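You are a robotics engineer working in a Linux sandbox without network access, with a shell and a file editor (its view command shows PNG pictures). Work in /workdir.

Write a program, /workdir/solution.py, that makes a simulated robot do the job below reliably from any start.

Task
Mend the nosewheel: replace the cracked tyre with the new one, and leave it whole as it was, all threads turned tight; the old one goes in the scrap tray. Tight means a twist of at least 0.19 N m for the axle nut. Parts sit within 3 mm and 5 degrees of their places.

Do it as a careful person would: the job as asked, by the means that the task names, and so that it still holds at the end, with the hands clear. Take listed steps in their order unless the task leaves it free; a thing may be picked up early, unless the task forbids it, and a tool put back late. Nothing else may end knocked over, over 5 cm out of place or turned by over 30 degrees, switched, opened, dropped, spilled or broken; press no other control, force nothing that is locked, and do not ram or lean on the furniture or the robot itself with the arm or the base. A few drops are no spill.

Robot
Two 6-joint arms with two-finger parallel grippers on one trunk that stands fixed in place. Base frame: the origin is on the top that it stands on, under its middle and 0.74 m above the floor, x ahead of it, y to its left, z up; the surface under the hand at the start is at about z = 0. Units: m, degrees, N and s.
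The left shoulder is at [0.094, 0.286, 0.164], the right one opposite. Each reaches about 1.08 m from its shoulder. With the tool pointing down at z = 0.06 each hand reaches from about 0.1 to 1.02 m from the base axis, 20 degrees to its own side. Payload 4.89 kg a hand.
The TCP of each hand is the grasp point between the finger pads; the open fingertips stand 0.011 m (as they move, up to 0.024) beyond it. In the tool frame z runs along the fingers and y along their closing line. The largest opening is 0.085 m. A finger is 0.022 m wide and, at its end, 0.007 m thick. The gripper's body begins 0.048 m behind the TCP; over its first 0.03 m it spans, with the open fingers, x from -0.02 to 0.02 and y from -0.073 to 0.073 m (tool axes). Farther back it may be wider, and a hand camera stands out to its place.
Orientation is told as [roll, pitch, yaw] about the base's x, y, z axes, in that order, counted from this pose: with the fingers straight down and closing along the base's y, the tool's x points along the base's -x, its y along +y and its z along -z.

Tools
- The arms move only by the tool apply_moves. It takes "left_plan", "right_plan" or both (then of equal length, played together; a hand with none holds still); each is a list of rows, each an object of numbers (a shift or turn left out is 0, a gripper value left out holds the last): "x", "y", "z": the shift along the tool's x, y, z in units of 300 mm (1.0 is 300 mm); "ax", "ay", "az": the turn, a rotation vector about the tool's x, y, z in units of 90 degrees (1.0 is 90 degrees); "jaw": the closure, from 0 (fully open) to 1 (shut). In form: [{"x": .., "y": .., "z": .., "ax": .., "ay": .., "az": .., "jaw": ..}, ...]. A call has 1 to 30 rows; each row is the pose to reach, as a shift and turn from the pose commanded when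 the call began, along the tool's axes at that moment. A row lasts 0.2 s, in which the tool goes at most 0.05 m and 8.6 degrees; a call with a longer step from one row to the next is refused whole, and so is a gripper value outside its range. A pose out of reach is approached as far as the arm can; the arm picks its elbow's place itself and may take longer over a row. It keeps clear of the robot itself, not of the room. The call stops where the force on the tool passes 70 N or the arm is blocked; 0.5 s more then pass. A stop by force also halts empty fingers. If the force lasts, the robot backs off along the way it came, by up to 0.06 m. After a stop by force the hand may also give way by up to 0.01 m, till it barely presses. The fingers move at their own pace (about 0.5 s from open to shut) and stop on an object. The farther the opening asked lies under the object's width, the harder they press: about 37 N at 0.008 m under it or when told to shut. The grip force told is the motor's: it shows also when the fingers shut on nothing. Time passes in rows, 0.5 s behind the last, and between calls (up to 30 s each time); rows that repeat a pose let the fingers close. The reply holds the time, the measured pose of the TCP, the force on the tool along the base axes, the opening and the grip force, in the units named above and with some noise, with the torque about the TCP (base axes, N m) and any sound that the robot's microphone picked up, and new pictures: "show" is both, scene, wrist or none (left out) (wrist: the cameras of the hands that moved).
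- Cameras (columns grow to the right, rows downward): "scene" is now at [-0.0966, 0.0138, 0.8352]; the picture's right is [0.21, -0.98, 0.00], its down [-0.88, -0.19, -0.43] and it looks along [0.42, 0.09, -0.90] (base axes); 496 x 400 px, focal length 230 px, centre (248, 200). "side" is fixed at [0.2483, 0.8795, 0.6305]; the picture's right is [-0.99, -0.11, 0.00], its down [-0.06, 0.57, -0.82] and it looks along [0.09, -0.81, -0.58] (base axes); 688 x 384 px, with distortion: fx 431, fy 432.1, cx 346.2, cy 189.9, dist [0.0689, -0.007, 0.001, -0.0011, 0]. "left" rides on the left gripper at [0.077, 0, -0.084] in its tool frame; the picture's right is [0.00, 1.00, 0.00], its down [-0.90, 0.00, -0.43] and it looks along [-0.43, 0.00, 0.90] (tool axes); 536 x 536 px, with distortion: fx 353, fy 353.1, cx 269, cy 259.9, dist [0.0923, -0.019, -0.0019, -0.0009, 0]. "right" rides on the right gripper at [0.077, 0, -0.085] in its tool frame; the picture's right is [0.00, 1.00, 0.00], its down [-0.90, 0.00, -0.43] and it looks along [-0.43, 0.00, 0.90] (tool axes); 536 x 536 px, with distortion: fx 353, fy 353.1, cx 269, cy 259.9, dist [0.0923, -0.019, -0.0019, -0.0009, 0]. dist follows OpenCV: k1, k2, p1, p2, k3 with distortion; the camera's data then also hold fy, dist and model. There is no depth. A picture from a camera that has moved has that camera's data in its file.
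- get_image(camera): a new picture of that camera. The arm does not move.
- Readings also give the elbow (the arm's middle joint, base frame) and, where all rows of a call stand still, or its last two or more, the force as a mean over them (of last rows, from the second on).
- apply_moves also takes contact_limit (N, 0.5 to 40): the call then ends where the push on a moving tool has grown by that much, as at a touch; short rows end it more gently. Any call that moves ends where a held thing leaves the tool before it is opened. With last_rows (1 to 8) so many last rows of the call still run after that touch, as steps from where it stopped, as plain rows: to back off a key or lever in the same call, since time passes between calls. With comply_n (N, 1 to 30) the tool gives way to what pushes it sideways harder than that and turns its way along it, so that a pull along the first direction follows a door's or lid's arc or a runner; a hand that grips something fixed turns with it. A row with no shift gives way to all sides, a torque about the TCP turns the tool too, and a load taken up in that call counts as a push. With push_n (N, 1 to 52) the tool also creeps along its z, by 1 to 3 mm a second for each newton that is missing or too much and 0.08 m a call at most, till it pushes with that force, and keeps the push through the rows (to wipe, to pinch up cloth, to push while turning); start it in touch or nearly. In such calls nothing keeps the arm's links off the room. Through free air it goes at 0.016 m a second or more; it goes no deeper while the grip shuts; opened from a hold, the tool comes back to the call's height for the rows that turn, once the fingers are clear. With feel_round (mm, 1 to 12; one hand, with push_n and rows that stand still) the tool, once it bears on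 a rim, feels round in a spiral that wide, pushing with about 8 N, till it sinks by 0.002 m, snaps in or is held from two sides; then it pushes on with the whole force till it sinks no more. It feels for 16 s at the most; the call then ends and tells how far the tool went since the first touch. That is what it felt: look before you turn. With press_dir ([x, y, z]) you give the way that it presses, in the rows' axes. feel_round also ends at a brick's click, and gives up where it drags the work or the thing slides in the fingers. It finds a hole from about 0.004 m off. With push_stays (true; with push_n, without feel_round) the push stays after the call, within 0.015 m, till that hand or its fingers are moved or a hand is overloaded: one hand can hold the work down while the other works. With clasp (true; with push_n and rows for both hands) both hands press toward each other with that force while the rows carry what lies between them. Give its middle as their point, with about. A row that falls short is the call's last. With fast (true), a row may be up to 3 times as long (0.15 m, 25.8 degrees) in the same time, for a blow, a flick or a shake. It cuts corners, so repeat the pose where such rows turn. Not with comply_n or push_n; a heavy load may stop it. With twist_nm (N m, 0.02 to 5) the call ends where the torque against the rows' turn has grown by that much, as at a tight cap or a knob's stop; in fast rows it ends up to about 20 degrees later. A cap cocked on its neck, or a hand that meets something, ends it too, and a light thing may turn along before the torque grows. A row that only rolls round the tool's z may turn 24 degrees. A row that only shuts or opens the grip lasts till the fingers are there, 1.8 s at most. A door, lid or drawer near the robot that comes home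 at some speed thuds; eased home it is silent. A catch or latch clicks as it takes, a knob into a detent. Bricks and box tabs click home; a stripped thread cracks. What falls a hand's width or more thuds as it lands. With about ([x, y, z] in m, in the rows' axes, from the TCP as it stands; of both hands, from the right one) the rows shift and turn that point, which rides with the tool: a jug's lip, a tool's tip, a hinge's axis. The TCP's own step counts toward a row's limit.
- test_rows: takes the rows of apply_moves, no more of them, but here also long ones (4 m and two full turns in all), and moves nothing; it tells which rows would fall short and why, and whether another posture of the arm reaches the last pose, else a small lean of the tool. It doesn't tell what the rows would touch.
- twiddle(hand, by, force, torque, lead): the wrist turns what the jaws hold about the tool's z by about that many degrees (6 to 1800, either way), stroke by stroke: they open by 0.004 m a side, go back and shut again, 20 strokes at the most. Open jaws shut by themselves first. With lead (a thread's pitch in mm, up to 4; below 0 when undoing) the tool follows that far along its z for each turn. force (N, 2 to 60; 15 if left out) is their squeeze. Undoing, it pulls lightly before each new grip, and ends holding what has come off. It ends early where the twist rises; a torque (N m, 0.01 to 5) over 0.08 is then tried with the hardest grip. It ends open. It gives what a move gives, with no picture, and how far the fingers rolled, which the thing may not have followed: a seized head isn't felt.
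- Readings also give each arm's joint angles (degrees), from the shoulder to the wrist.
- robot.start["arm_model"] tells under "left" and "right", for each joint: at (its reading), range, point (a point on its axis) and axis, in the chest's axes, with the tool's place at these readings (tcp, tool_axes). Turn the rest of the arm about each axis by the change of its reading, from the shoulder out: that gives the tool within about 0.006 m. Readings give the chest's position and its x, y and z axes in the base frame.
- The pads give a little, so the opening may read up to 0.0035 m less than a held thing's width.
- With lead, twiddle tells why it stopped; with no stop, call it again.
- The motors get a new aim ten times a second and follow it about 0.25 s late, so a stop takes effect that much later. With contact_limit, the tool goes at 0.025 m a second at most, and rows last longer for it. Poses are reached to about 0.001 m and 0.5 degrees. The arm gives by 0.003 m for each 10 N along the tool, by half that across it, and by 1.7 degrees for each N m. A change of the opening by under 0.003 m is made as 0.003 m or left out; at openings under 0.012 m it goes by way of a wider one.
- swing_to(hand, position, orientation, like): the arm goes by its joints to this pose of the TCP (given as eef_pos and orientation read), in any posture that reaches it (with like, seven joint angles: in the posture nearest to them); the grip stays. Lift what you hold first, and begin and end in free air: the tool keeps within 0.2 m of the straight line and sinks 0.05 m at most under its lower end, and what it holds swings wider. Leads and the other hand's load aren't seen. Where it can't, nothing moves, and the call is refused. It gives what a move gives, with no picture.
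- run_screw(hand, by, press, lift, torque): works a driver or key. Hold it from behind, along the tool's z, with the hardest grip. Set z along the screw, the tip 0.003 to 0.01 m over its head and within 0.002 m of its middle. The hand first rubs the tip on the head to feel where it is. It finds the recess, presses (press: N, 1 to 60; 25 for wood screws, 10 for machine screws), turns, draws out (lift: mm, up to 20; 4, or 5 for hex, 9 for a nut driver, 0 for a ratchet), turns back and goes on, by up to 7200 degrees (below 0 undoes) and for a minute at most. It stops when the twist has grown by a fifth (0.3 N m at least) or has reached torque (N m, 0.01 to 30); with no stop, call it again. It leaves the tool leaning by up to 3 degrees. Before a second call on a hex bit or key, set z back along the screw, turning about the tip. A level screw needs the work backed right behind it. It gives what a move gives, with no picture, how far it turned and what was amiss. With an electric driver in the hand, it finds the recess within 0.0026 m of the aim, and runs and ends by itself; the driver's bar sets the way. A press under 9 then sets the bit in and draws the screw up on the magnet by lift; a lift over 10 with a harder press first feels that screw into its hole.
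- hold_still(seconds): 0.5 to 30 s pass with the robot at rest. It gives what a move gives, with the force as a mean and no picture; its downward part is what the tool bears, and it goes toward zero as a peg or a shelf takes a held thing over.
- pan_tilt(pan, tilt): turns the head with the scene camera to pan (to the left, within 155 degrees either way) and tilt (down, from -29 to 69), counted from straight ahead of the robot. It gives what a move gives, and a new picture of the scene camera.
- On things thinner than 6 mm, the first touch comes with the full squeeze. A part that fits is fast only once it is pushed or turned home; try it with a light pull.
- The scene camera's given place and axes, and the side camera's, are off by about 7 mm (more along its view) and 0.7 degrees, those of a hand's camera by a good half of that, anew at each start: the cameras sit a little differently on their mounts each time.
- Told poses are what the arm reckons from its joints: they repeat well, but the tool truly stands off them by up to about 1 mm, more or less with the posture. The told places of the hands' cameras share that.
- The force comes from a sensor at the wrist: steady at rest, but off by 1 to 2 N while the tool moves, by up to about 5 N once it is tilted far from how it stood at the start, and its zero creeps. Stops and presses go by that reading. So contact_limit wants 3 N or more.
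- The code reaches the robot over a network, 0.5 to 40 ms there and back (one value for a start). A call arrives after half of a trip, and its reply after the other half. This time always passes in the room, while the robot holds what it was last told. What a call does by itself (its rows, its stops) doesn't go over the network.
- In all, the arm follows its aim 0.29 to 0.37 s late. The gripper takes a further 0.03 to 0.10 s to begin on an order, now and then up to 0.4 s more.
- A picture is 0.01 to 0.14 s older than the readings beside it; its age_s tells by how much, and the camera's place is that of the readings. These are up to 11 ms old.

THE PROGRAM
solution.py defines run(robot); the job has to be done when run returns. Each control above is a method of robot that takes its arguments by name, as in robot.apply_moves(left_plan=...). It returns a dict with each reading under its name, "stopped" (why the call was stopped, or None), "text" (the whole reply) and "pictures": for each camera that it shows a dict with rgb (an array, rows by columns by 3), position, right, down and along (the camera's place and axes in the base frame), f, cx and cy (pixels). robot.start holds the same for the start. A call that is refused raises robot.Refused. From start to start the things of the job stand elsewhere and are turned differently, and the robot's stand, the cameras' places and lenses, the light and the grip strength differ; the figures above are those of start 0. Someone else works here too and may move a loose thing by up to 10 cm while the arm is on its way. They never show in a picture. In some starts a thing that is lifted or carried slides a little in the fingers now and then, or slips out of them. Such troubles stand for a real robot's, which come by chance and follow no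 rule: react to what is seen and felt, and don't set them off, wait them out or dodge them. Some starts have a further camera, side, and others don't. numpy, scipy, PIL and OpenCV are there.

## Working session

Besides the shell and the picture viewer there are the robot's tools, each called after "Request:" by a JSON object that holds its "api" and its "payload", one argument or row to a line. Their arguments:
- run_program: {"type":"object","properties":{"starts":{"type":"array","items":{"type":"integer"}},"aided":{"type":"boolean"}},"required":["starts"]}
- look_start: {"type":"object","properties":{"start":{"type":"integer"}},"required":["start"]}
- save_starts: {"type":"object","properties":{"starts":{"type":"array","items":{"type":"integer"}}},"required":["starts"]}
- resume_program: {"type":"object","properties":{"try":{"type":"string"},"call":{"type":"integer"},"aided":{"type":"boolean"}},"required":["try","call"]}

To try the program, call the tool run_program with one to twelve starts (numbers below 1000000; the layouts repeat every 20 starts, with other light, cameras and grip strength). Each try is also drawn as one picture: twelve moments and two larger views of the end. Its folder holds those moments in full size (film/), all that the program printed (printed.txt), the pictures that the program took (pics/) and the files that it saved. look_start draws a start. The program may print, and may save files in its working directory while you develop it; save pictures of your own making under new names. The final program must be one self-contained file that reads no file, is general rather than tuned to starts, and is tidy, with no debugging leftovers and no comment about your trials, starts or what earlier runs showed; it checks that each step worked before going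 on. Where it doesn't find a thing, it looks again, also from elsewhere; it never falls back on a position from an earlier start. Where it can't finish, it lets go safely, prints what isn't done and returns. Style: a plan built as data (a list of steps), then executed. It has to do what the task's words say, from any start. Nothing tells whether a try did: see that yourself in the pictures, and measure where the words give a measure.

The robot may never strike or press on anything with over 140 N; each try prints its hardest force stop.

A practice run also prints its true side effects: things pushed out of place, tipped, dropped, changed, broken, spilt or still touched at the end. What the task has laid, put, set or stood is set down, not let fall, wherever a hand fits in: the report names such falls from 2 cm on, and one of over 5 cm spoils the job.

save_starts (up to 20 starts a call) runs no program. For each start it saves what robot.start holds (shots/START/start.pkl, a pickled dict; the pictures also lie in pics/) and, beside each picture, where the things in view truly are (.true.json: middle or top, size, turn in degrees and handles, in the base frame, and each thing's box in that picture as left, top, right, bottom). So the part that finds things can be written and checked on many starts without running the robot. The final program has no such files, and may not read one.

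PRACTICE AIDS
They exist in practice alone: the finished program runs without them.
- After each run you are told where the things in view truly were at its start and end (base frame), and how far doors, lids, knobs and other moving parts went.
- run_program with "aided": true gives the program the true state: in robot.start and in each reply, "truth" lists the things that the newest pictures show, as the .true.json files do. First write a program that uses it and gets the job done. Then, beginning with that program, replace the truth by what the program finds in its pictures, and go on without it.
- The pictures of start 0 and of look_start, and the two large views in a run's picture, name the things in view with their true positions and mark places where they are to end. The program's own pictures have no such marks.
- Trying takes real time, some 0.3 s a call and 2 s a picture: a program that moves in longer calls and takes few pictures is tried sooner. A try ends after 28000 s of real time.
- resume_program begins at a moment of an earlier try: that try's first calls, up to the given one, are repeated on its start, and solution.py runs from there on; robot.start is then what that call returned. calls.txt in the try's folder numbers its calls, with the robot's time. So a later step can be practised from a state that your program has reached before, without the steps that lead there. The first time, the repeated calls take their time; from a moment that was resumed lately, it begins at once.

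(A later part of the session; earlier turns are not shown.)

View /workdir/m1.png

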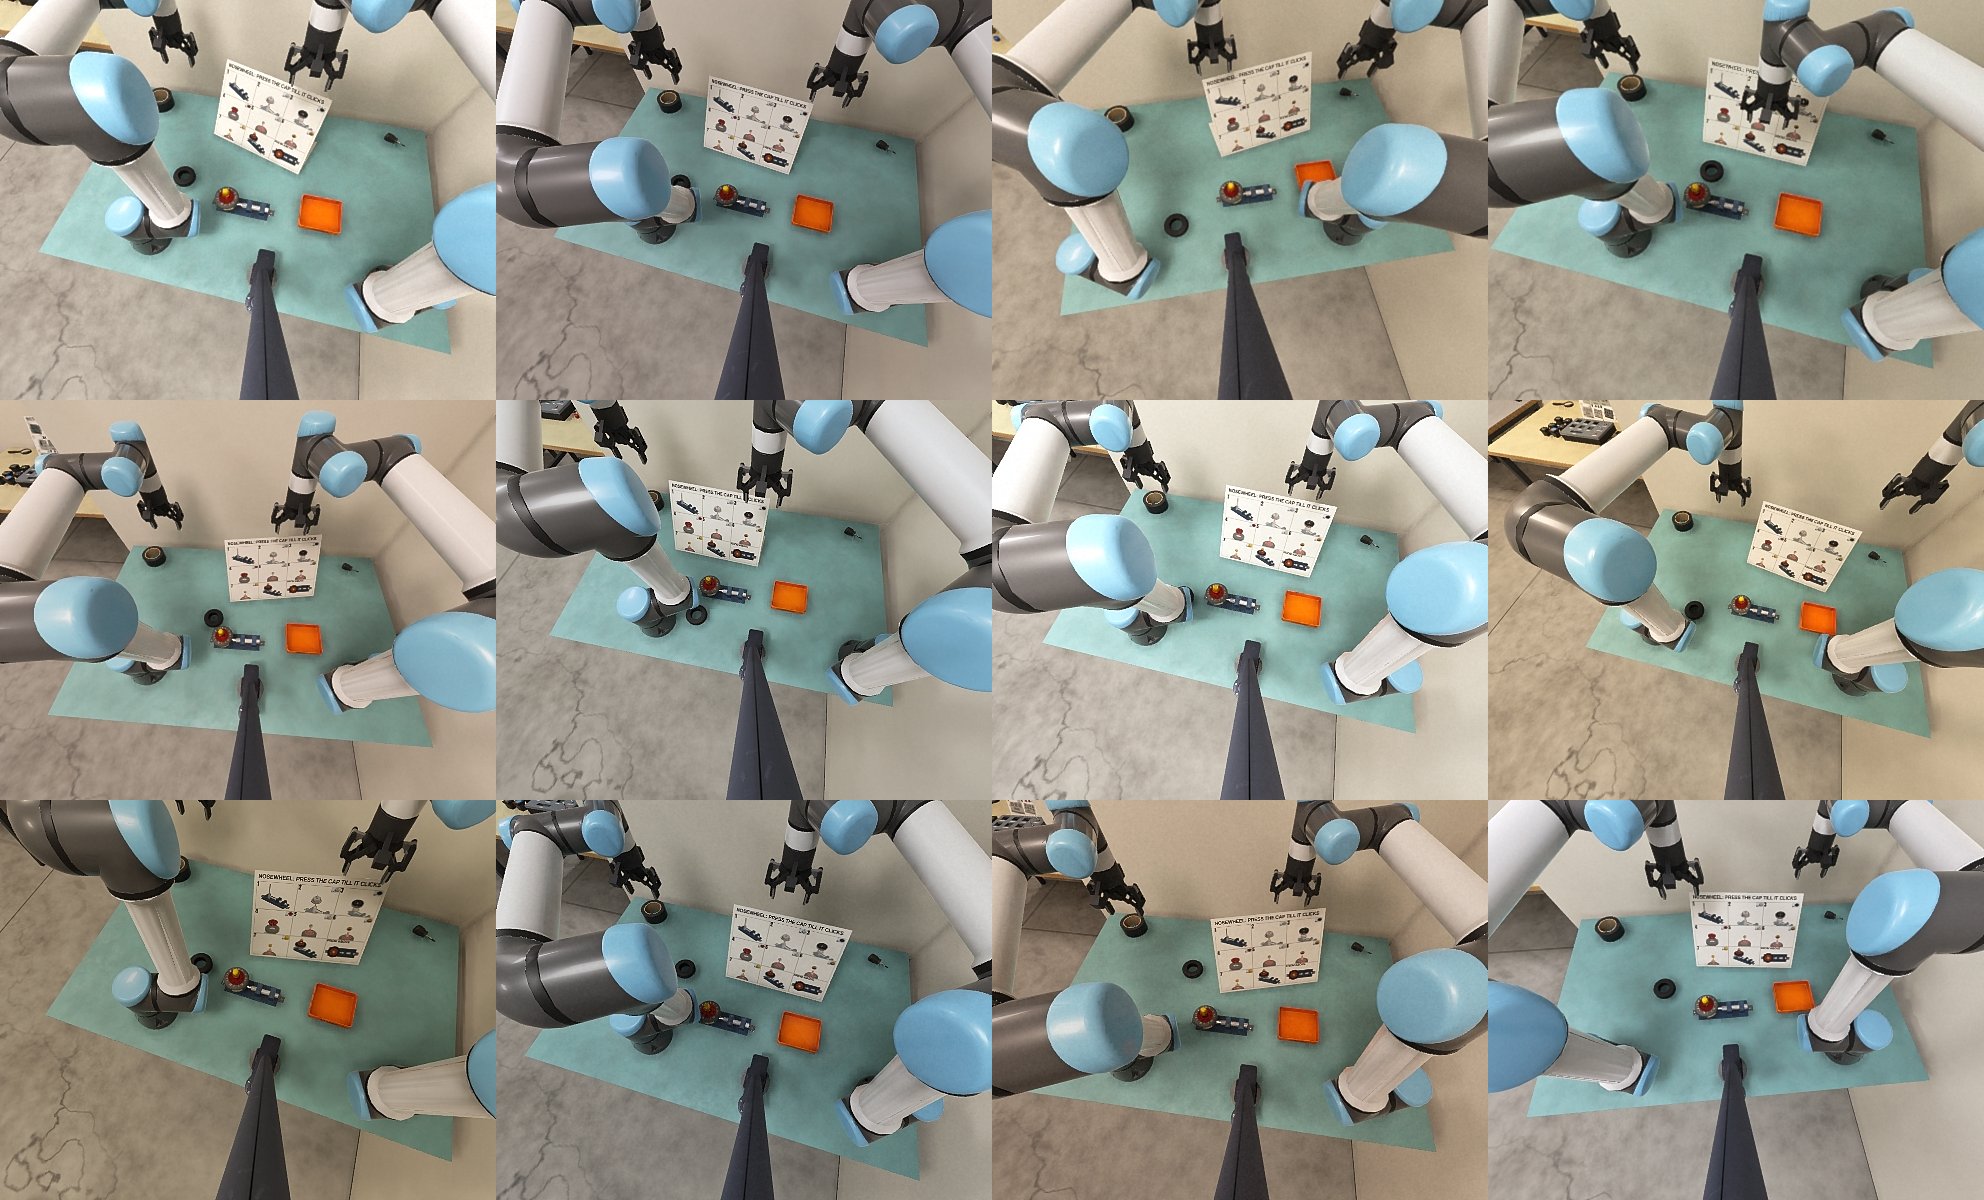

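View /workdir/m2.png

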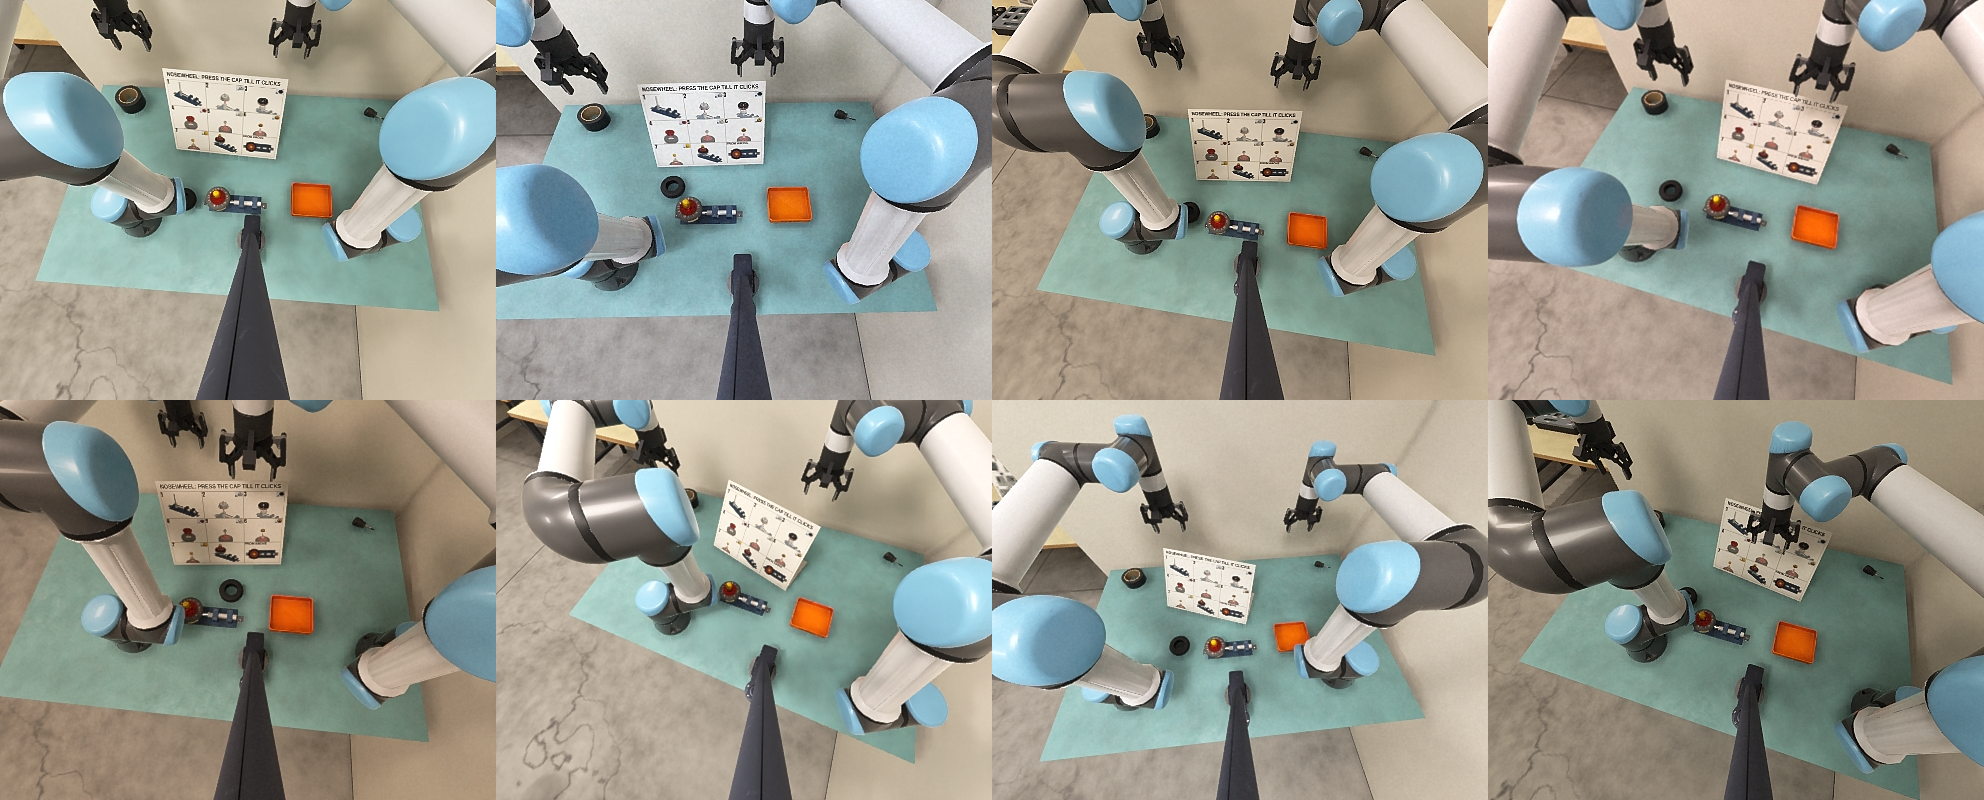

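```bash
cd /workdir; python3 -c "
import json,pickle,glob
for s in range(20):
    d=pickle.load(open(f'shots/{s}/start.pkl','rb'))
    T={}
    for f in glob.glob(f'shots/{s}/pics/*.true.json'):
        for th in json.load(open(f))['things']:
            T[th['name']]=th
    g=lambda n:T[n].get('centre',T[n].get('top'))[:2]
    print(s,'side' in d['pictures'],'hub',g('outer rim'),'tyre',g('tyre'),'tray',g('scrap tray'),'leaf',g('leaflet'),T['leaflet']['yaw'],'L',d['left_eef_pos'],'R',d['right_eef_pos'], 'f',d['pictures']['left']['f'],d['pictures']['scene']['f'], d['pictures']['left']['rgb'].shape, T['tyre']['size'],T['axle nut']['size'])
"
```

```text
0 True hub [0.24, 0.18] tyre [0.316, 0.383] tray [0.27, -0.17] leaf [0.589, 0.102] -108.0 L [0.5881, 0.4174, 0.3153] R [0.4743, -0.0201, 0.3904] f 353.0 229.8 (536, 536, 3) [0.09, 0.09, 0.028] [0.027, 0.027, 0.01]
1 True hub [0.24, 0.18] tyre [0.255, 0.4] tray [0.27, -0.17] leaf [0.551, 0.153] -96.0 L [0.4431, 0.4313, 0.3742] R [0.4668, -0.0859, 0.385] f 353.0 219.0 (536, 536, 3) [0.09, 0.09, 0.028] [0.027, 0.027, 0.01]
2 True hub [0.24, -0.02] tyre [0.156, 0.201] tray [0.27, -0.37] leaf [0.569, -0.19] -79.0 L [0.561, -0.0191, 0.3156] R [0.4481, -0.443, 0.3355] f 353.0 223.0 (536, 536, 3) [0.09, 0.09, 0.028] [0.027, 0.027, 0.01]
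3 True hub [0.24, 0.23] tyre [0.367, 0.219] tray [0.27, -0.12] leaf [0.587, 0.084] -92.0 L [0.463, 0.4993, 0.3284] R [0.3859, 0.0446, 0.3049] f 353.0 254.6 (536, 536, 3) [0.09, 0.09, 0.028] [0.027, 0.027, 0.01]
4 True hub [0.19, 0.13] tyre [0.292, 0.189] tray [0.22, -0.22] leaf [0.517, -0.069] -81.0 L [0.5044, 0.3511, 0.3521] R [0.4624, -0.1073, 0.392] f 353.0 195.0 (536, 536, 3) [0.09, 0.09, 0.028] [0.027, 0.027, 0.01]
5 True hub [0.24, 0.23] tyre [0.112, 0.262] tray [0.27, -0.12] leaf [0.511, 0.25] -93.0 L [0.5272, 0.5381, 0.3697] R [0.3853, 0.0544, 0.3982] f 353.0 195.9 (536, 536, 3) [0.09, 0.09, 0.028] [0.027, 0.027, 0.01]
6 True hub [0.24, 0.18] tyre [0.215, 0.325] tray [0.27, -0.17] leaf [0.538, 0.014] -93.0 L [0.4727, 0.4489, 0.3124] R [0.5574, -0.0662, 0.3177] f 353.0 211.2 (536, 536, 3) [0.09, 0.09, 0.028] [0.027, 0.027, 0.01]
7 True hub [0.24, 0.08] tyre [0.18, 0.288] tray [0.27, -0.27] leaf [0.557, -0.115] -102.0 L [0.5271, 0.1917, 0.338] R [0.5473, -0.3642, 0.3987] f 353.0 190.1 (536, 536, 3) [0.09, 0.09, 0.028] [0.027, 0.027, 0.01]
8 True hub [0.24, 0.18] tyre [0.276, 0.341] tray [0.27, -0.17] leaf [0.519, -0.007] -77.0 L [0.6514, 0.4602, 0.3134] R [0.4659, -0.0917, 0.3847] f 353.0 242.0 (536, 536, 3) [0.09, 0.09, 0.028] [0.027, 0.027, 0.01]
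9 True hub [0.19, 0.23] tyre [0.372, 0.411] tray [0.22, -0.12] leaf [0.478, 0.018] -92.0 L [0.4435, 0.5099, 0.3256] R [0.4734, 0.0359, 0.3901] f 353.0 224.6 (536, 536, 3) [0.09, 0.09, 0.028] [0.027, 0.027, 0.01]
10 True hub [0.24, 0.18] tyre [0.477, 0.29] tray [0.27, -0.17] leaf [0.526, -0.025] -75.0 L [0.4292, 0.4286, 0.351] R [0.5559, -0.0766, 0.3418] f 353.0 233.5 (536, 536, 3) [0.09, 0.09, 0.028] [0.027, 0.027, 0.01]
11 True hub [0.24, 0.08] tyre [0.353, 0.258] tray [0.27, -0.27] leaf [0.534, -0.094] -96.0 L [0.4616, 0.1119, 0.3804] R [0.6213, -0.3337, 0.298] f 353.0 219.3 (536, 536, 3) [0.09, 0.09, 0.028] [0.027, 0.027, 0.01]
12 True hub [0.14, 0.13] tyre [0.141, 0.267] tray [0.17, -0.22] leaf [0.451, 0.125] -93.0 L [0.5245, 0.4001, 0.3303] R [0.5548, -0.0871, 0.3075] f 353.0 221.2 (536, 536, 3) [0.09, 0.09, 0.028] [0.027, 0.027, 0.01]
13 True hub [0.24, 0.18] tyre [0.35, 0.258] tray [0.27, -0.17] leaf [0.546, 0.124] -89.0 L [0.4664, 0.4111, 0.3575] R [0.5593, -0.0492, 0.3328] f 353.0 243.1 (536, 536, 3) [0.09, 0.09, 0.028] [0.027, 0.027, 0.01]
14 True hub [0.14, 0.13] tyre [0.179, 0.266] tray [0.17, -0.22] leaf [0.46, 0.075] -83.0 L [0.6108, 0.3812, 0.3401] R [0.5567, -0.0654, 0.3496] f 353.0 212.0 (536, 536, 3) [0.09, 0.09, 0.028] [0.027, 0.027, 0.01]
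15 True hub [0.24, 0.18] tyre [0.274, 0.384] tray [0.27, -0.17] leaf [0.561, 0.046] -93.0 L [0.4352, 0.3537, 0.3891] R [0.4728, -0.0408, 0.3883] f 353.0 245.5 (536, 536, 3) [0.09, 0.09, 0.028] [0.027, 0.027, 0.01]
16 True hub [0.14, 0.23] tyre [0.243, 0.104] tray [0.17, -0.12] leaf [0.453, 0.142] -85.0 L [0.6533, 0.2812, 0.2718] R [0.3862, 0.0424, 0.402] f 353.0 236.0 (536, 536, 3) [0.09, 0.09, 0.028] [0.027, 0.027, 0.01]
17 True hub [0.24, 0.23] tyre [0.214, 0.463] tray [0.27, -0.12] leaf [0.505, 0.193] -106.0 L [0.4742, 0.5702, 0.3331] R [0.5618, 0.0156, 0.3407] f 353.0 206.4 (536, 536, 3) [0.09, 0.09, 0.028] [0.027, 0.027, 0.01]
18 True hub [0.19, 0.08] tyre [0.226, 0.245] tray [0.22, -0.27] leaf [0.468, 0.099] -110.0 L [0.5255, 0.1945, 0.4042] R [0.5889, -0.3223, 0.3187] f 353.0 185.8 (536, 536, 3) [0.09, 0.09, 0.028] [0.027, 0.027, 0.01]
19 True hub [0.19, 0.23] tyre [0.286, 0.35] tray [0.22, -0.12] leaf [0.535, 0.075] -99.0 L [0.463, 0.5863, 0.4037] R [0.3844, 0.0545, 0.3319] f 353.0 222.9 (536, 536, 3) [0.09, 0.09, 0.028] [0.027, 0.027, 0.01]
```

```bash
mkdir -p /workdir/dev && cd /workdir && cat > dev/lib0.py <<'EOF'
import numpy as np, cv2, pickle
from scipy.spatial.transform import Rotation as Rot
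R0 = np.diag([-1.0, 1.0, -1.0])
def rmat(rpy):
    return Rot.from_euler('xyz', rpy, degrees=True).as_matrix() @ R0
def rpy_of(R):
    return Rot.from_matrix(R @ R0).as_euler('xyz', degrees=True)
class A:
    def __init__(s, robot):
        s.r = robot; s.last = robot.start; s.n = 0
        s.jaw = {'left':0,'right':0}
    def pose(s, h):
        return np.array(s.last[h+'_eef_pos']), rmat(s.last[h+'_orientation'])
    def rows(s, h, p, R, step=0.045, ang=8.0, jaw=None):
        p0, Ra = s.pose(h)
        d = Ra.T @ (np.array(p) - p0)
        w = Rot.from_matrix(Ra.T @ R).as_rotvec(degrees=True)
        n = int(max(1, np.ceil(np.linalg.norm(d)/step), np.ceil(np.linalg.norm(w)/ang)))
        out = []
        for i in range(1, n+1):
            a = d*i/n/0.3; b = w*i/n/90
            row = dict(x=a[0], y=a[1], z=a[2], ax=b[0], ay=b[1], az=b[2])
            if jaw is not None: row['jaw'] = jaw
            out.append({k: float(v) for k, v in row.items()})
        return out
    def go(s, h, p, R=None, step=0.045, ang=8.0, jaw=None, say=True, **kw):
        if R is None: R = s.pose(h)[1]
        while True:
            rows = s.rows(h, p, R, step, ang, jaw)
            s.last = s.r.apply_moves(**{h+'_plan': rows[:30]}, **kw)
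            if len(rows) <= 30 or s.last['stopped']: break
        if say: s.say(h)
        return s.last
    def say(s, h, tag=''):
        l = s.last
        print(tag, h, 't', l['t'], l[h+'_eef_pos'], l[h+'_orientation'], 'F', l[h+'_force'], 'M', l[h+'_moment'], 'op', l[h+'_opening'], l[h+'_finger_force'], 'J', l[h+'_joint angles'], 'STOP' if l['stopped'] else '', l['stopped'] or '')
        ex = [x for x in l['text'].split('\n') if not x.startswith(('t:', 'left_', 'right_', 'chest', 'head pan'))]
        if ex: print('    >>', ' | '.join(ex))
    def grip(s, h, opening, n=1):
        s.last = s.r.apply_moves(**{h+'_plan': [dict(jaw=float(np.clip(1-opening/0.085,0,1)))]*n})
        s.say(h, 'grip')
    def snap(s, cam, name):
        r = s.r.get_image(camera=cam)
        pic = r['pictures'][cam]
        cv2.imwrite(name+'.png', pic['rgb'][:, :, ::-1])
        pickle.dump(dict(pic=pic, read={k: v for k, v in s.last.items() if k != 'pictures'}, truth=r.get('truth')), open(name+'.pkl', 'wb'))
        return pic
EOF
cat dev/lib0.py > solution.py; cat >> solution.py <<'EOF'
def run(robot):
    a = A(robot)
    print([x for x in dir(robot) if not x.startswith('_')])
    hub = np.array([0.24, 0.18, 0.0])
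    # leaflet
    a.go('right', [0.35, 0.12, 0.36], rmat([0,0,-18]))
    a.go('right', [0.44, 0.14, 0.27], rmat([0,-25,-18]))
    a.snap('right', 'leaf1')
    a.go('right', [0.45, 0.24, 0.22], rmat([0,-25,-18]))
    a.snap('right', 'leaf2')
    a.go('right', [0.41, 0.06, 0.22], rmat([0,-25,-18]))
    a.snap('right', 'leaf3')
    a.go('right', [0.24, 0.18, 0.25], rmat([0,0,0]))
    a.snap('right', 'w1')
    a.go('right', [0.24, 0.18, 0.16], rmat([0,0,0]))
    a.snap('right', 'w2')
    a.go('right', [0.28, 0.18, 0.17], rmat([0,25,0]))
    a.snap('right', 'w3')
    a.go('right', [0.24, 0.18, 0.16], rmat([0,0,90]))
    a.snap('right', 'w4')
    a.go('right', [0.24, 0.12, 0.14], rmat([0,-40,90]))
    a.snap('right', 'w5')
    a.go('right', [0.28, 0.33, 0.20], rmat([0,0,60]))
    a.go('right', [0.316, 0.383, 0.09], rmat([0,0,60]))
    a.snap('right', 't1')
    a.snap('side', 's1')
EOF
```

```text
(no output)
```

Request:
{"api": "run_program", "payload": {
  "starts": [0],
  "aided": true
}}

```text
start 0: the program ran to its end; ended at 20 s after 21 calls; force stops 0; side effects: none; picture: runs/002_start0/film.png
truly, at the start (base frame, m): tyre middle [0.316, 0.383, 0.014], turned 31.0 degrees; outer rim middle [0.24, 0.18, 0.07], turned -90.0 degrees; axle spacer middle [0.24, 0.18, 0.089], turned -90.0 degrees; axle nut middle [0.24, 0.18, 0.099], turned -90.0 degrees; axle cap middle [0.24, 0.18, 0.113], turned -90.0 degrees; cracked tyre middle [0.24, 0.18, 0.057], turned -90.0 degrees; scrap tray top [0.27, -0.17, 0.004], turned -90.0 degrees; leaflet middle [0.589, 0.102, 0.133], turned -108.0 degrees; duct tape middle [0.69, 0.63, 0.024], turned -78.0 degrees
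truly, at the end (base frame, m): tyre middle [0.316, 0.383, 0.014], turned 31.0 degrees; outer rim middle [0.24, 0.18, 0.07], turned -90.0 degrees; axle spacer middle [0.24, 0.18, 0.089], turned -90.0 degrees; axle nut middle [0.24, 0.18, 0.099], turned -90.0 degrees; axle cap middle [0.24, 0.18, 0.113], turned -90.0 degrees; cracked tyre middle [0.24, 0.18, 0.057], turned -90.0 degrees; scrap tray top [0.27, -0.17, 0.004], turned -90.0 degrees; duct tape middle [0.69, 0.63, 0.024], turned -78.0 degrees; leaflet middle [0.589, 0.102, 0.133], turned -108.0 degrees
.3599] [0.1, -0.1, -18.1] F [-0.7, -0.6, -0.1] M [0.09, -0.11, 0.0] op 0.0852 0.1 J [49.1, 14.5, 0.0, 71.7, 86.3, 90.0, 67.2]  
    >> right joints allow a turn about the tool's z of: [100.0, -240.0]
 right t 3.4 [0.4398, 0.1405, 0.2705] [-0.1, -24.7, -18.1] F [0.5, 0.0, 0.5] M [-0.01, 0.11, 0.02] op 0.0852 0.1 J [52.6, 22.2, 0.0, 79.9, 110.6, 113.2, 69.0]  
    >> right joints allow a turn about the tool's z of: [100.0, -240.0]
 right t 4.7 [0.4493, 0.2396, 0.2196] [-0.1, -25.1, -17.8] F [-0.5, 0.0, 1.1] M [0.0, 0.02, 0.04] op 0.0852 0.0 J [56.8, 36.8, 0.0, 64.6, 108.4, 114.2, 73.1]  
    >> right joints allow a turn about the tool's z of: [100.0, -240.0]
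 right t 6.4 [0.4106, 0.0603, 0.2192] [0.2, -25.0, -17.8] F [0.0, 0.4, 0.9] M [-0.07, 0.1, -0.01] op 0.0852 0.1 J [50.1, 13.1, 0.0, 100.5, 123.8, 113.0, 65.7]  
    >> right joints allow a turn about the tool's z of: [110.0, -240.0]
 right t 8.1 [0.2404, 0.1806, 0.25] [-0.2, -0.2, -0.3] F [0.9, 0.2, 0.5] M [-0.02, 0.15, 0.02] op 0.0852 0.0 J [61.0, 17.6, 0.0, 83.7, 101.3, 90.3, 61.3]  
    >> right joints allow a turn about the tool's z of: [110.0, -230.0]
 right t 9.4 [0.24, 0.1801, 0.1599] [-0.1, 0.0, -0.2] F [0.4, -0.4, 0.8] M [0.05, 0.06, 0.01] op 0.0852 0.2 J [61.0, 21.2, 0.0, 92.6, 113.7, 90.0, 61.2]  
    >> right joints allow a turn about the tool's z of: [110.0, -230.0]
 right t 11.0 [0.2799, 0.1805, 0.1707] [0.4, 25.2, 0.4] F [0.3, -0.6, 0.1] M [0.12, -0.02, -0.06] op 0.0852 0.0 J [50.3, 27.9, 0.0, 80.1, 91.5, 70.7, 47.2]  
    >> right joints allow a turn about the tool's z of: [120.0, -220.0]
 right t 14.1 [0.2397, 0.1795, 0.1589] [-0.1, 0.2, 89.9] F [0.4, -0.1, 0.0] M [0.04, 0.07, 0.0] op 0.0852 0.0 J [61.0, 21.3, 0.0, 92.6, 113.7, 90.2, -28.9]  
    >> right joints allow a turn about the tool's z of: [200.0, -140.0]
 right t 16.1 [0.2405, 0.12, 0.1403] [0.0, -40.0, 90.1] F [-0.9, -2.2, -0.3] M [0.3, -0.05, -0.1] op 0.0852 0.0 J [46.4, 10.3, 0.0, 131.6, 173.2, 63.6, -36.2]  
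    >> right joints allow a turn about the tool's z of: [210.0, -130.0]
 right t 18.3 [0.28, 0.3299, 0.1995] [-0.3, 0.1, 60.1] F [0.2, -0.2, -0.3] M [0.04, 0.02, 0.0] op 0.0852 0.2 J [63.9, 41.3, 0.0, 54.7, 96.0, 90.3, 3.8]  
    >> right joints allow a turn about the tool's z of: [170.0, -170.0]
 right t 19.6 [0.3153, 0.3831, 0.0909] [0.4, 0.0, 60.1] F [0.3, 0.5, 0.5] M [-0.06, 0.04, 0.02] op 0.0852 0.0 J [63.1, 54.8, 0.0, 46.4, 101.2, 89.6, 2.9]  
    >> right joints allow a turn about the tool's z of: [170.0, -170.0]
```

```bash
cd /workdir; ls runs/002_start0 runs/002_start0/*/; cat runs/002_start0/calls.txt | head; head -3 runs/002_start0/printed.txt; cat > dev/mont.py <<'EOF'
import sys, cv2, numpy as np
# usage: mont.py out cols scale files...
out, cols, sc = sys.argv[1], int(sys.argv[2]), float(sys.argv[3])
ims=[]
for f in sys.argv[4:]:
    crop=None
    if '@' in f:
        f,c=f.split('@'); crop=[int(x) for x in c.split(',')]
    im=cv2.imread(f)
    if crop: im=im[crop[1]:crop[3],crop[0]:crop[2]]
    im=cv2.resize(im,None,fx=sc,fy=sc,interpolation=cv2.INTER_CUBIC if sc>1 else cv2.INTER_AREA)
    cv2.putText(im,'/'.join(f.split('/')[-2:])[:-4],(3,14),0,0.45,(255,255,0),1)
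    ims.append(im)
h=max(i.shape[0] for i in ims); w=max(i.shape[1] for i in ims)
rows=(len(ims)+cols-1)//cols
M=np.zeros((rows*h,cols*w,3),np.uint8)
for k,i in enumerate(ims):
    M[(k//cols)*h:(k//cols)*h+i.shape[0],(k%cols)*w:(k%cols)*w+i.shape[1]]=i
cv2.imwrite(out,M)
EOF
R=runs/002_start0; python3 dev/mont.py m1.png 3 1.2 $R/leaf1.png $R/leaf2.png $R/leaf3.png; python3 -c "
import cv2
im=cv2.imread('m1.png'); cv2.imwrite('m1.png',im[::-1,::-1])"; python3 dev/mont.py m2.png 3 1.2 $R/w[1-5].png $R/t1.png
```

```text
runs/002_start0:
calls.txt
film
film.png
leaf1.pkl
leaf1.png
leaf2.pkl
leaf2.png
leaf3.pkl
leaf3.png
pics
printed.txt
s1.pkl
s1.png
solution.py
t1.pkl
t1.png
w1.pkl
w1.png
w2.pkl
w2.png
w3.pkl
w3.png
w4.pkl
w4.png
w5.pkl
w5.png

runs/002_start0/film/:
00_0s.png
01_0s.png
02_6s.png
03_6s.png
04_6s.png
05_14s.png
06_14s.png
07_20s.png
08_20s.png
09_20s.png
10_20s.png
11_20s.png

runs/002_start0/pics/:
000_left.json
000_left.png
000_right.json
000_right.png
000_scene.json
000_scene.png
000_side.json
000_side.png
003_right.json
003_right.png
005_right.json
005_right.png
008_right.json
008_right.png
010_right.json
010_right.png
012_right.json
012_right.png
014_right.json
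014_right.png
017_right.json
017_right.png
019_right.json
019_right.png
023_right.json
023_right.png
024_side.json
024_side.png
1 1.7 s apply_moves
2 3.4 s apply_moves
3 3.4 s get_image
4 4.7 s apply_moves
5 4.7 s get_image
6 6.4 s apply_moves
7 6.4 s get_image
8 8.1 s apply_moves
9 8.1 s get_image
10 9.4 s apply_moves
['Refused', 'start']
 right t 1.7 [0.3503, 0.1198, 0.3599] [0.1, -0.1, -18.1] F [-0.7, -0.6, -0.1] M [0.09, -0.11, 0.0] op 0.0852 0.1 J [49.1, 14.5, 0.0, 71.7, 86.3, 90.0, 67.2]  
    >> right joints allow a turn about the tool's z of: [100.0, -240.0]
```

View /workdir/m1.png

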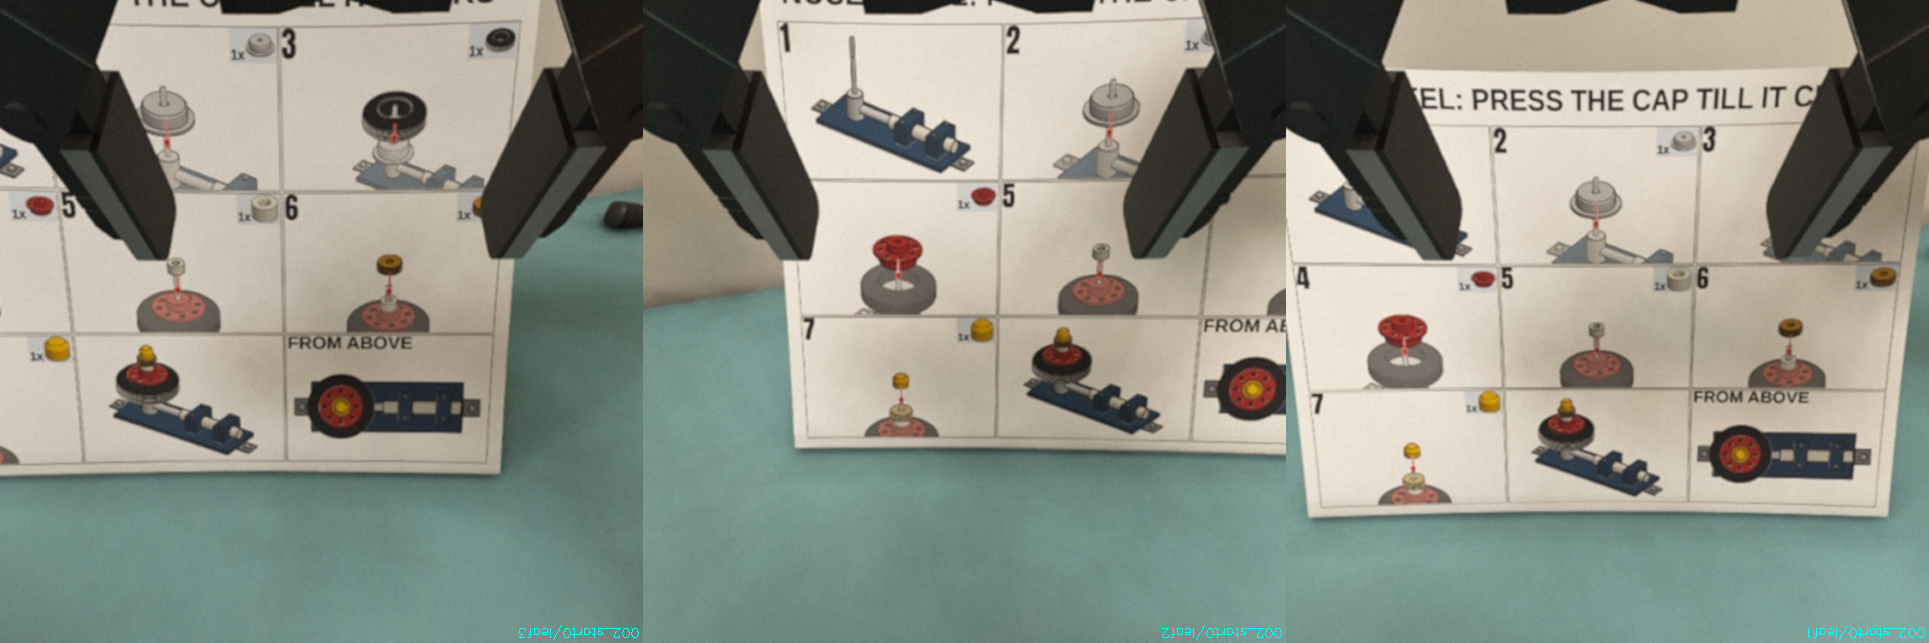

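View /workdir/m2.png

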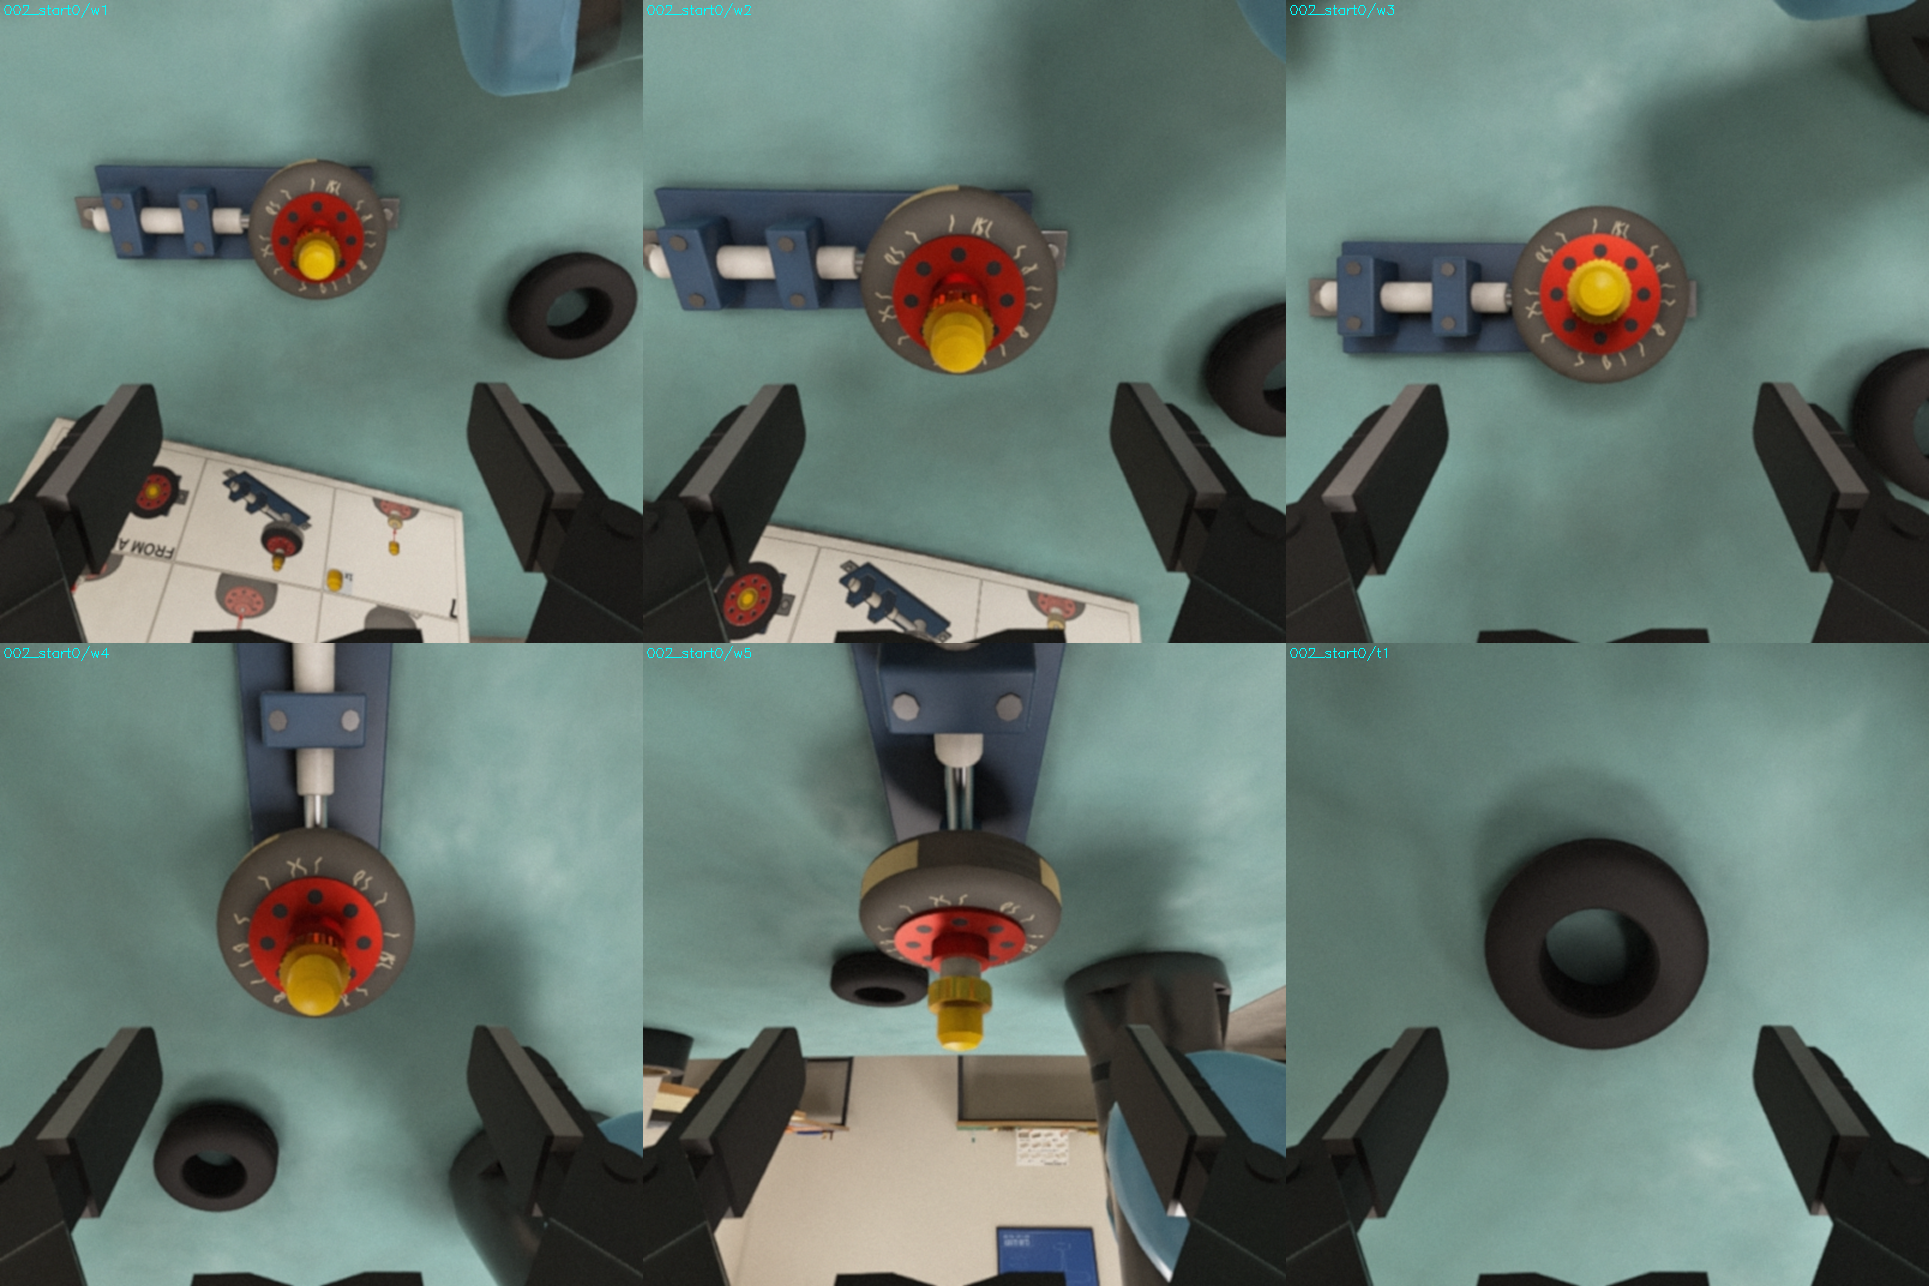

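```bash
cd /workdir && cat >> dev/lib0.py <<'EOF'
def tip(w):
    y = 0.037 - (0.085 - w) / 2
    return 0.011 + np.sqrt(0.0575**2 - y*y) - 0.044
def truth(a, names=None, cam='scene'):
    r = a.r.get_image(camera=cam)
    for t in r.get('truth') or []:
        if t['name'] in ('leaflet','duct tape','scrap tray','stubby screwdriver'): continue
        if names and t['name'] not in names: continue
        print('      T', t['name'], t.get('centre'), 'yaw', t.get('yaw'), 'tilt', t.get('tilt'), t.get('foot_top_z'), t.get('size'))
EOF
cat dev/lib0.py > solution.py; cat >> solution.py <<'EOF'
def run(robot):
    a = A(robot); h='right'
    X, Y = 0.24, 0.18
    Rd = rmat([0,0,60])
    a.go(h, [0.3, 0.15, 0.33], Rd)
    a.go(h, [X, Y, 0.18], Rd, jaw=1-0.04/0.085)
    a.go(h, [X, Y, 0.107+tip(0.018)], Rd, step=0.01)
    a.snap(h, 'c0')
    a.grip(h, 0.0)
    a.snap(h, 'c1')
    p = a.pose(h)[0]
    for i in range(6):
        a.last = robot.apply_moves(right_plan=[dict(z=-0.002/0.3)]*3); a.say(h, 'pull')
    a.go(h, [X, Y, 0.17], Rd, step=0.01)
    a.snap(h, 'c2'); truth(a)
    a.go(h, [0.36, 0.1, 0.17], Rd)
    a.go(h, [0.36, 0.1, 0.035], Rd)
    a.go(h, [0.36, 0.1, 0.02], Rd, step=0.002, contact_limit=4)
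    a.grip(h, 0.04)
    a.go(h, [0.36, 0.1, 0.08], Rd)
    a.snap(h, 'c3'); truth(a)
    a.go(h, [0.36, 0.1, 0.17], Rd)
    a.go(h, [X, Y, 0.17], Rd)
    a.snap(h, 'n0')
    a.go(h, [X, Y, 0.0955+tip(0.027)], Rd, step=0.01)
    a.snap(h, 'n1')
    for i in range(3):
        a.last = robot.twiddle(hand=h, by=-360, lead=-1.25, force=30, torque=0.6); a.say(h, 'tw')
        truth(a, ['axle nut'], h)
EOF
```

```text
(no output)
```

Request:
{"api": "run_program", "payload": {
  "starts": [0],
  "aided": true
}}

```text
start 0: the program ran to its end; ended at 145 s after 33 calls; force stops 0; side effects: none; picture: runs/003_start0/film.png
truly, at the start (base frame, m): tyre middle [0.316, 0.383, 0.014], turned 31.0 degrees; outer rim middle [0.24, 0.18, 0.07], turned -90.0 degrees; axle spacer middle [0.24, 0.18, 0.089], turned -90.0 degrees; axle nut middle [0.24, 0.18, 0.099], turned -90.0 degrees; axle cap middle [0.24, 0.18, 0.113], turned -90.0 degrees; cracked tyre middle [0.24, 0.18, 0.057], turned -90.0 degrees; scrap tray top [0.27, -0.17, 0.004], turned -90.0 degrees; leaflet middle [0.589, 0.102, 0.133], turned -108.0 degrees; duct tape middle [0.69, 0.63, 0.024], turned -78.0 degrees
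truly, at the end (base frame, m): tyre middle [0.316, 0.383, 0.014], turned 31.0 degrees; outer rim middle [0.24, 0.18, 0.071], turned -90.0 degrees; axle spacer middle [0.24, 0.18, 0.089], turned -90.0 degrees; axle nut middle [0.24, 0.18, 0.102], turned -92.0 degrees; axle cap middle [0.36, 0.1, 0.008], turned -89.0 degrees; cracked tyre middle [0.24, 0.18, 0.057], turned -90.0 degrees; scrap tray top [0.27, -0.17, 0.004], turned -90.0 degrees; leaflet middle [0.589, 0.102, 0.133], turned -108.0 degrees; scrap tray middle [0.27, -0.17, 0.015], turned -90.0 degrees; duct tape middle [0.69, 0.63, 0.024], turned -78.0 degrees
 0.1] M [-0.01, 0.04, 0.01] op 0.0403 0.0 J [47.1, 28.3, 0.0, 105.4, 133.9, 90.0, -12.8]  
    >> right joints allow a turn about the tool's z of: [180.0, -160.0]
 right t 22.9 [0.3593, 0.1001, 0.0799] [-0.1, 0.4, 59.9] F [-0.6, 0.0, 0.2] M [0.01, -0.08, -0.01] op 0.0403 0.0 J [47.2, 23.5, 0.0, 102.5, 125.7, 90.1, -12.6]  
    >> right joints allow a turn about the tool's z of: [180.0, -160.0]
      T tyre [0.316, 0.383, 0.014] yaw 31.0 tilt 0 [0.0, 0.028] [0.09, 0.09, 0.028]
      T outer rim [0.24, 0.18, 0.07] yaw -90.0 tilt 0 [0.057, 0.084] [0.058, 0.058, 0.027]
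      T axle spacer [0.24, 0.18, 0.089] yaw -90.0 tilt 0 [0.084, 0.094] [0.018, 0.018, 0.01]
      T axle nut [0.24, 0.18, 0.099] yaw -90.0 tilt 0 [0.094, 0.104] [0.027, 0.027, 0.01]
      T axle cap [0.36, 0.1, 0.008] yaw -89.0 tilt 0 [0.0, 0.015] [0.019, 0.018, 0.015]
      T cracked tyre [0.24, 0.18, 0.057] yaw -90.0 tilt 0 [0.043, 0.071] [0.09, 0.09, 0.028]
 right t 24.2 [0.3602, 0.0995, 0.1704] [0.2, -0.2, 60.3] F [-0.2, -0.4, -0.4] M [0.07, -0.02, -0.01] op 0.0403 0.1 J [46.9, 17.1, 0.0, 96.6, 113.9, 89.7, -13.4]  
    >> right joints allow a turn about the tool's z of: [180.0, -160.0]
 right t 25.7 [0.2408, 0.1804, 0.1698] [-0.1, -0.2, 59.7] F [0.2, -0.3, 0.3] M [0.06, 0.03, 0.01] op 0.0403 0.0 J [60.9, 20.6, 0.0, 91.9, 112.7, 90.1, 1.2]  
    >> right joints allow a turn about the tool's z of: [170.0, -170.0]
 right t 27.7 [0.2397, 0.1801, 0.1198] [0.1, -0.1, 60.2] F [0.3, -0.6, -0.1] M [0.08, 0.06, 0.02] op 0.0403 0.0 J [60.9, 23.5, 0.0, 95.8, 119.4, 89.9, 0.8]  
    >> right joints allow a turn about the tool's z of: [70.0, -170.0]
tw right t 66.2 [0.2407, 0.1794, 0.1203] [0.4, 0.4, 60.2] F [0.3, 0.3, 0.6] M [-0.05, 0.06, 0.0] op 0.0408 0.0 J [60.7, 23.6, 0.0, 95.4, 118.7, 89.6, 0.5]  
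    >> fingers rolled: -360.0 | strokes: 4
      T axle nut [0.24, 0.18, 0.1] yaw -90.0 tilt 0 [0.095, 0.105] [0.027, 0.027, 0.01]
tw right t 104.6 [0.2408, 0.1793, 0.1207] [1.0, 0.2, 59.7] F [0.0, -0.8, 0.0] M [0.12, 0.02, 0.01] op 0.0408 0.0 J [60.5, 23.4, 0.0, 95.7, 118.9, 89.0, 0.8]  
    >> fingers rolled: -360.0 | strokes: 4
      T axle nut [0.24, 0.18, 0.101] yaw -91.0 tilt 0 [0.096, 0.106] [0.027, 0.027, 0.01]
tw right t 144.8 [0.241, 0.1792, 0.1221] [1.6, 0.0, 59.4] F [0.8, 0.5, 0.6] M [-0.07, 0.12, 0.0] op 0.0408 0.0 J [60.2, 23.2, 0.0, 95.9, 119.1, 88.4, 0.8]  
    >> fingers rolled: -360.0 | strokes: 4
      T axle nut [0.24, 0.18, 0.102] yaw -92.0 tilt 0 [0.097, 0.107] [0.027, 0.027, 0.01]
```

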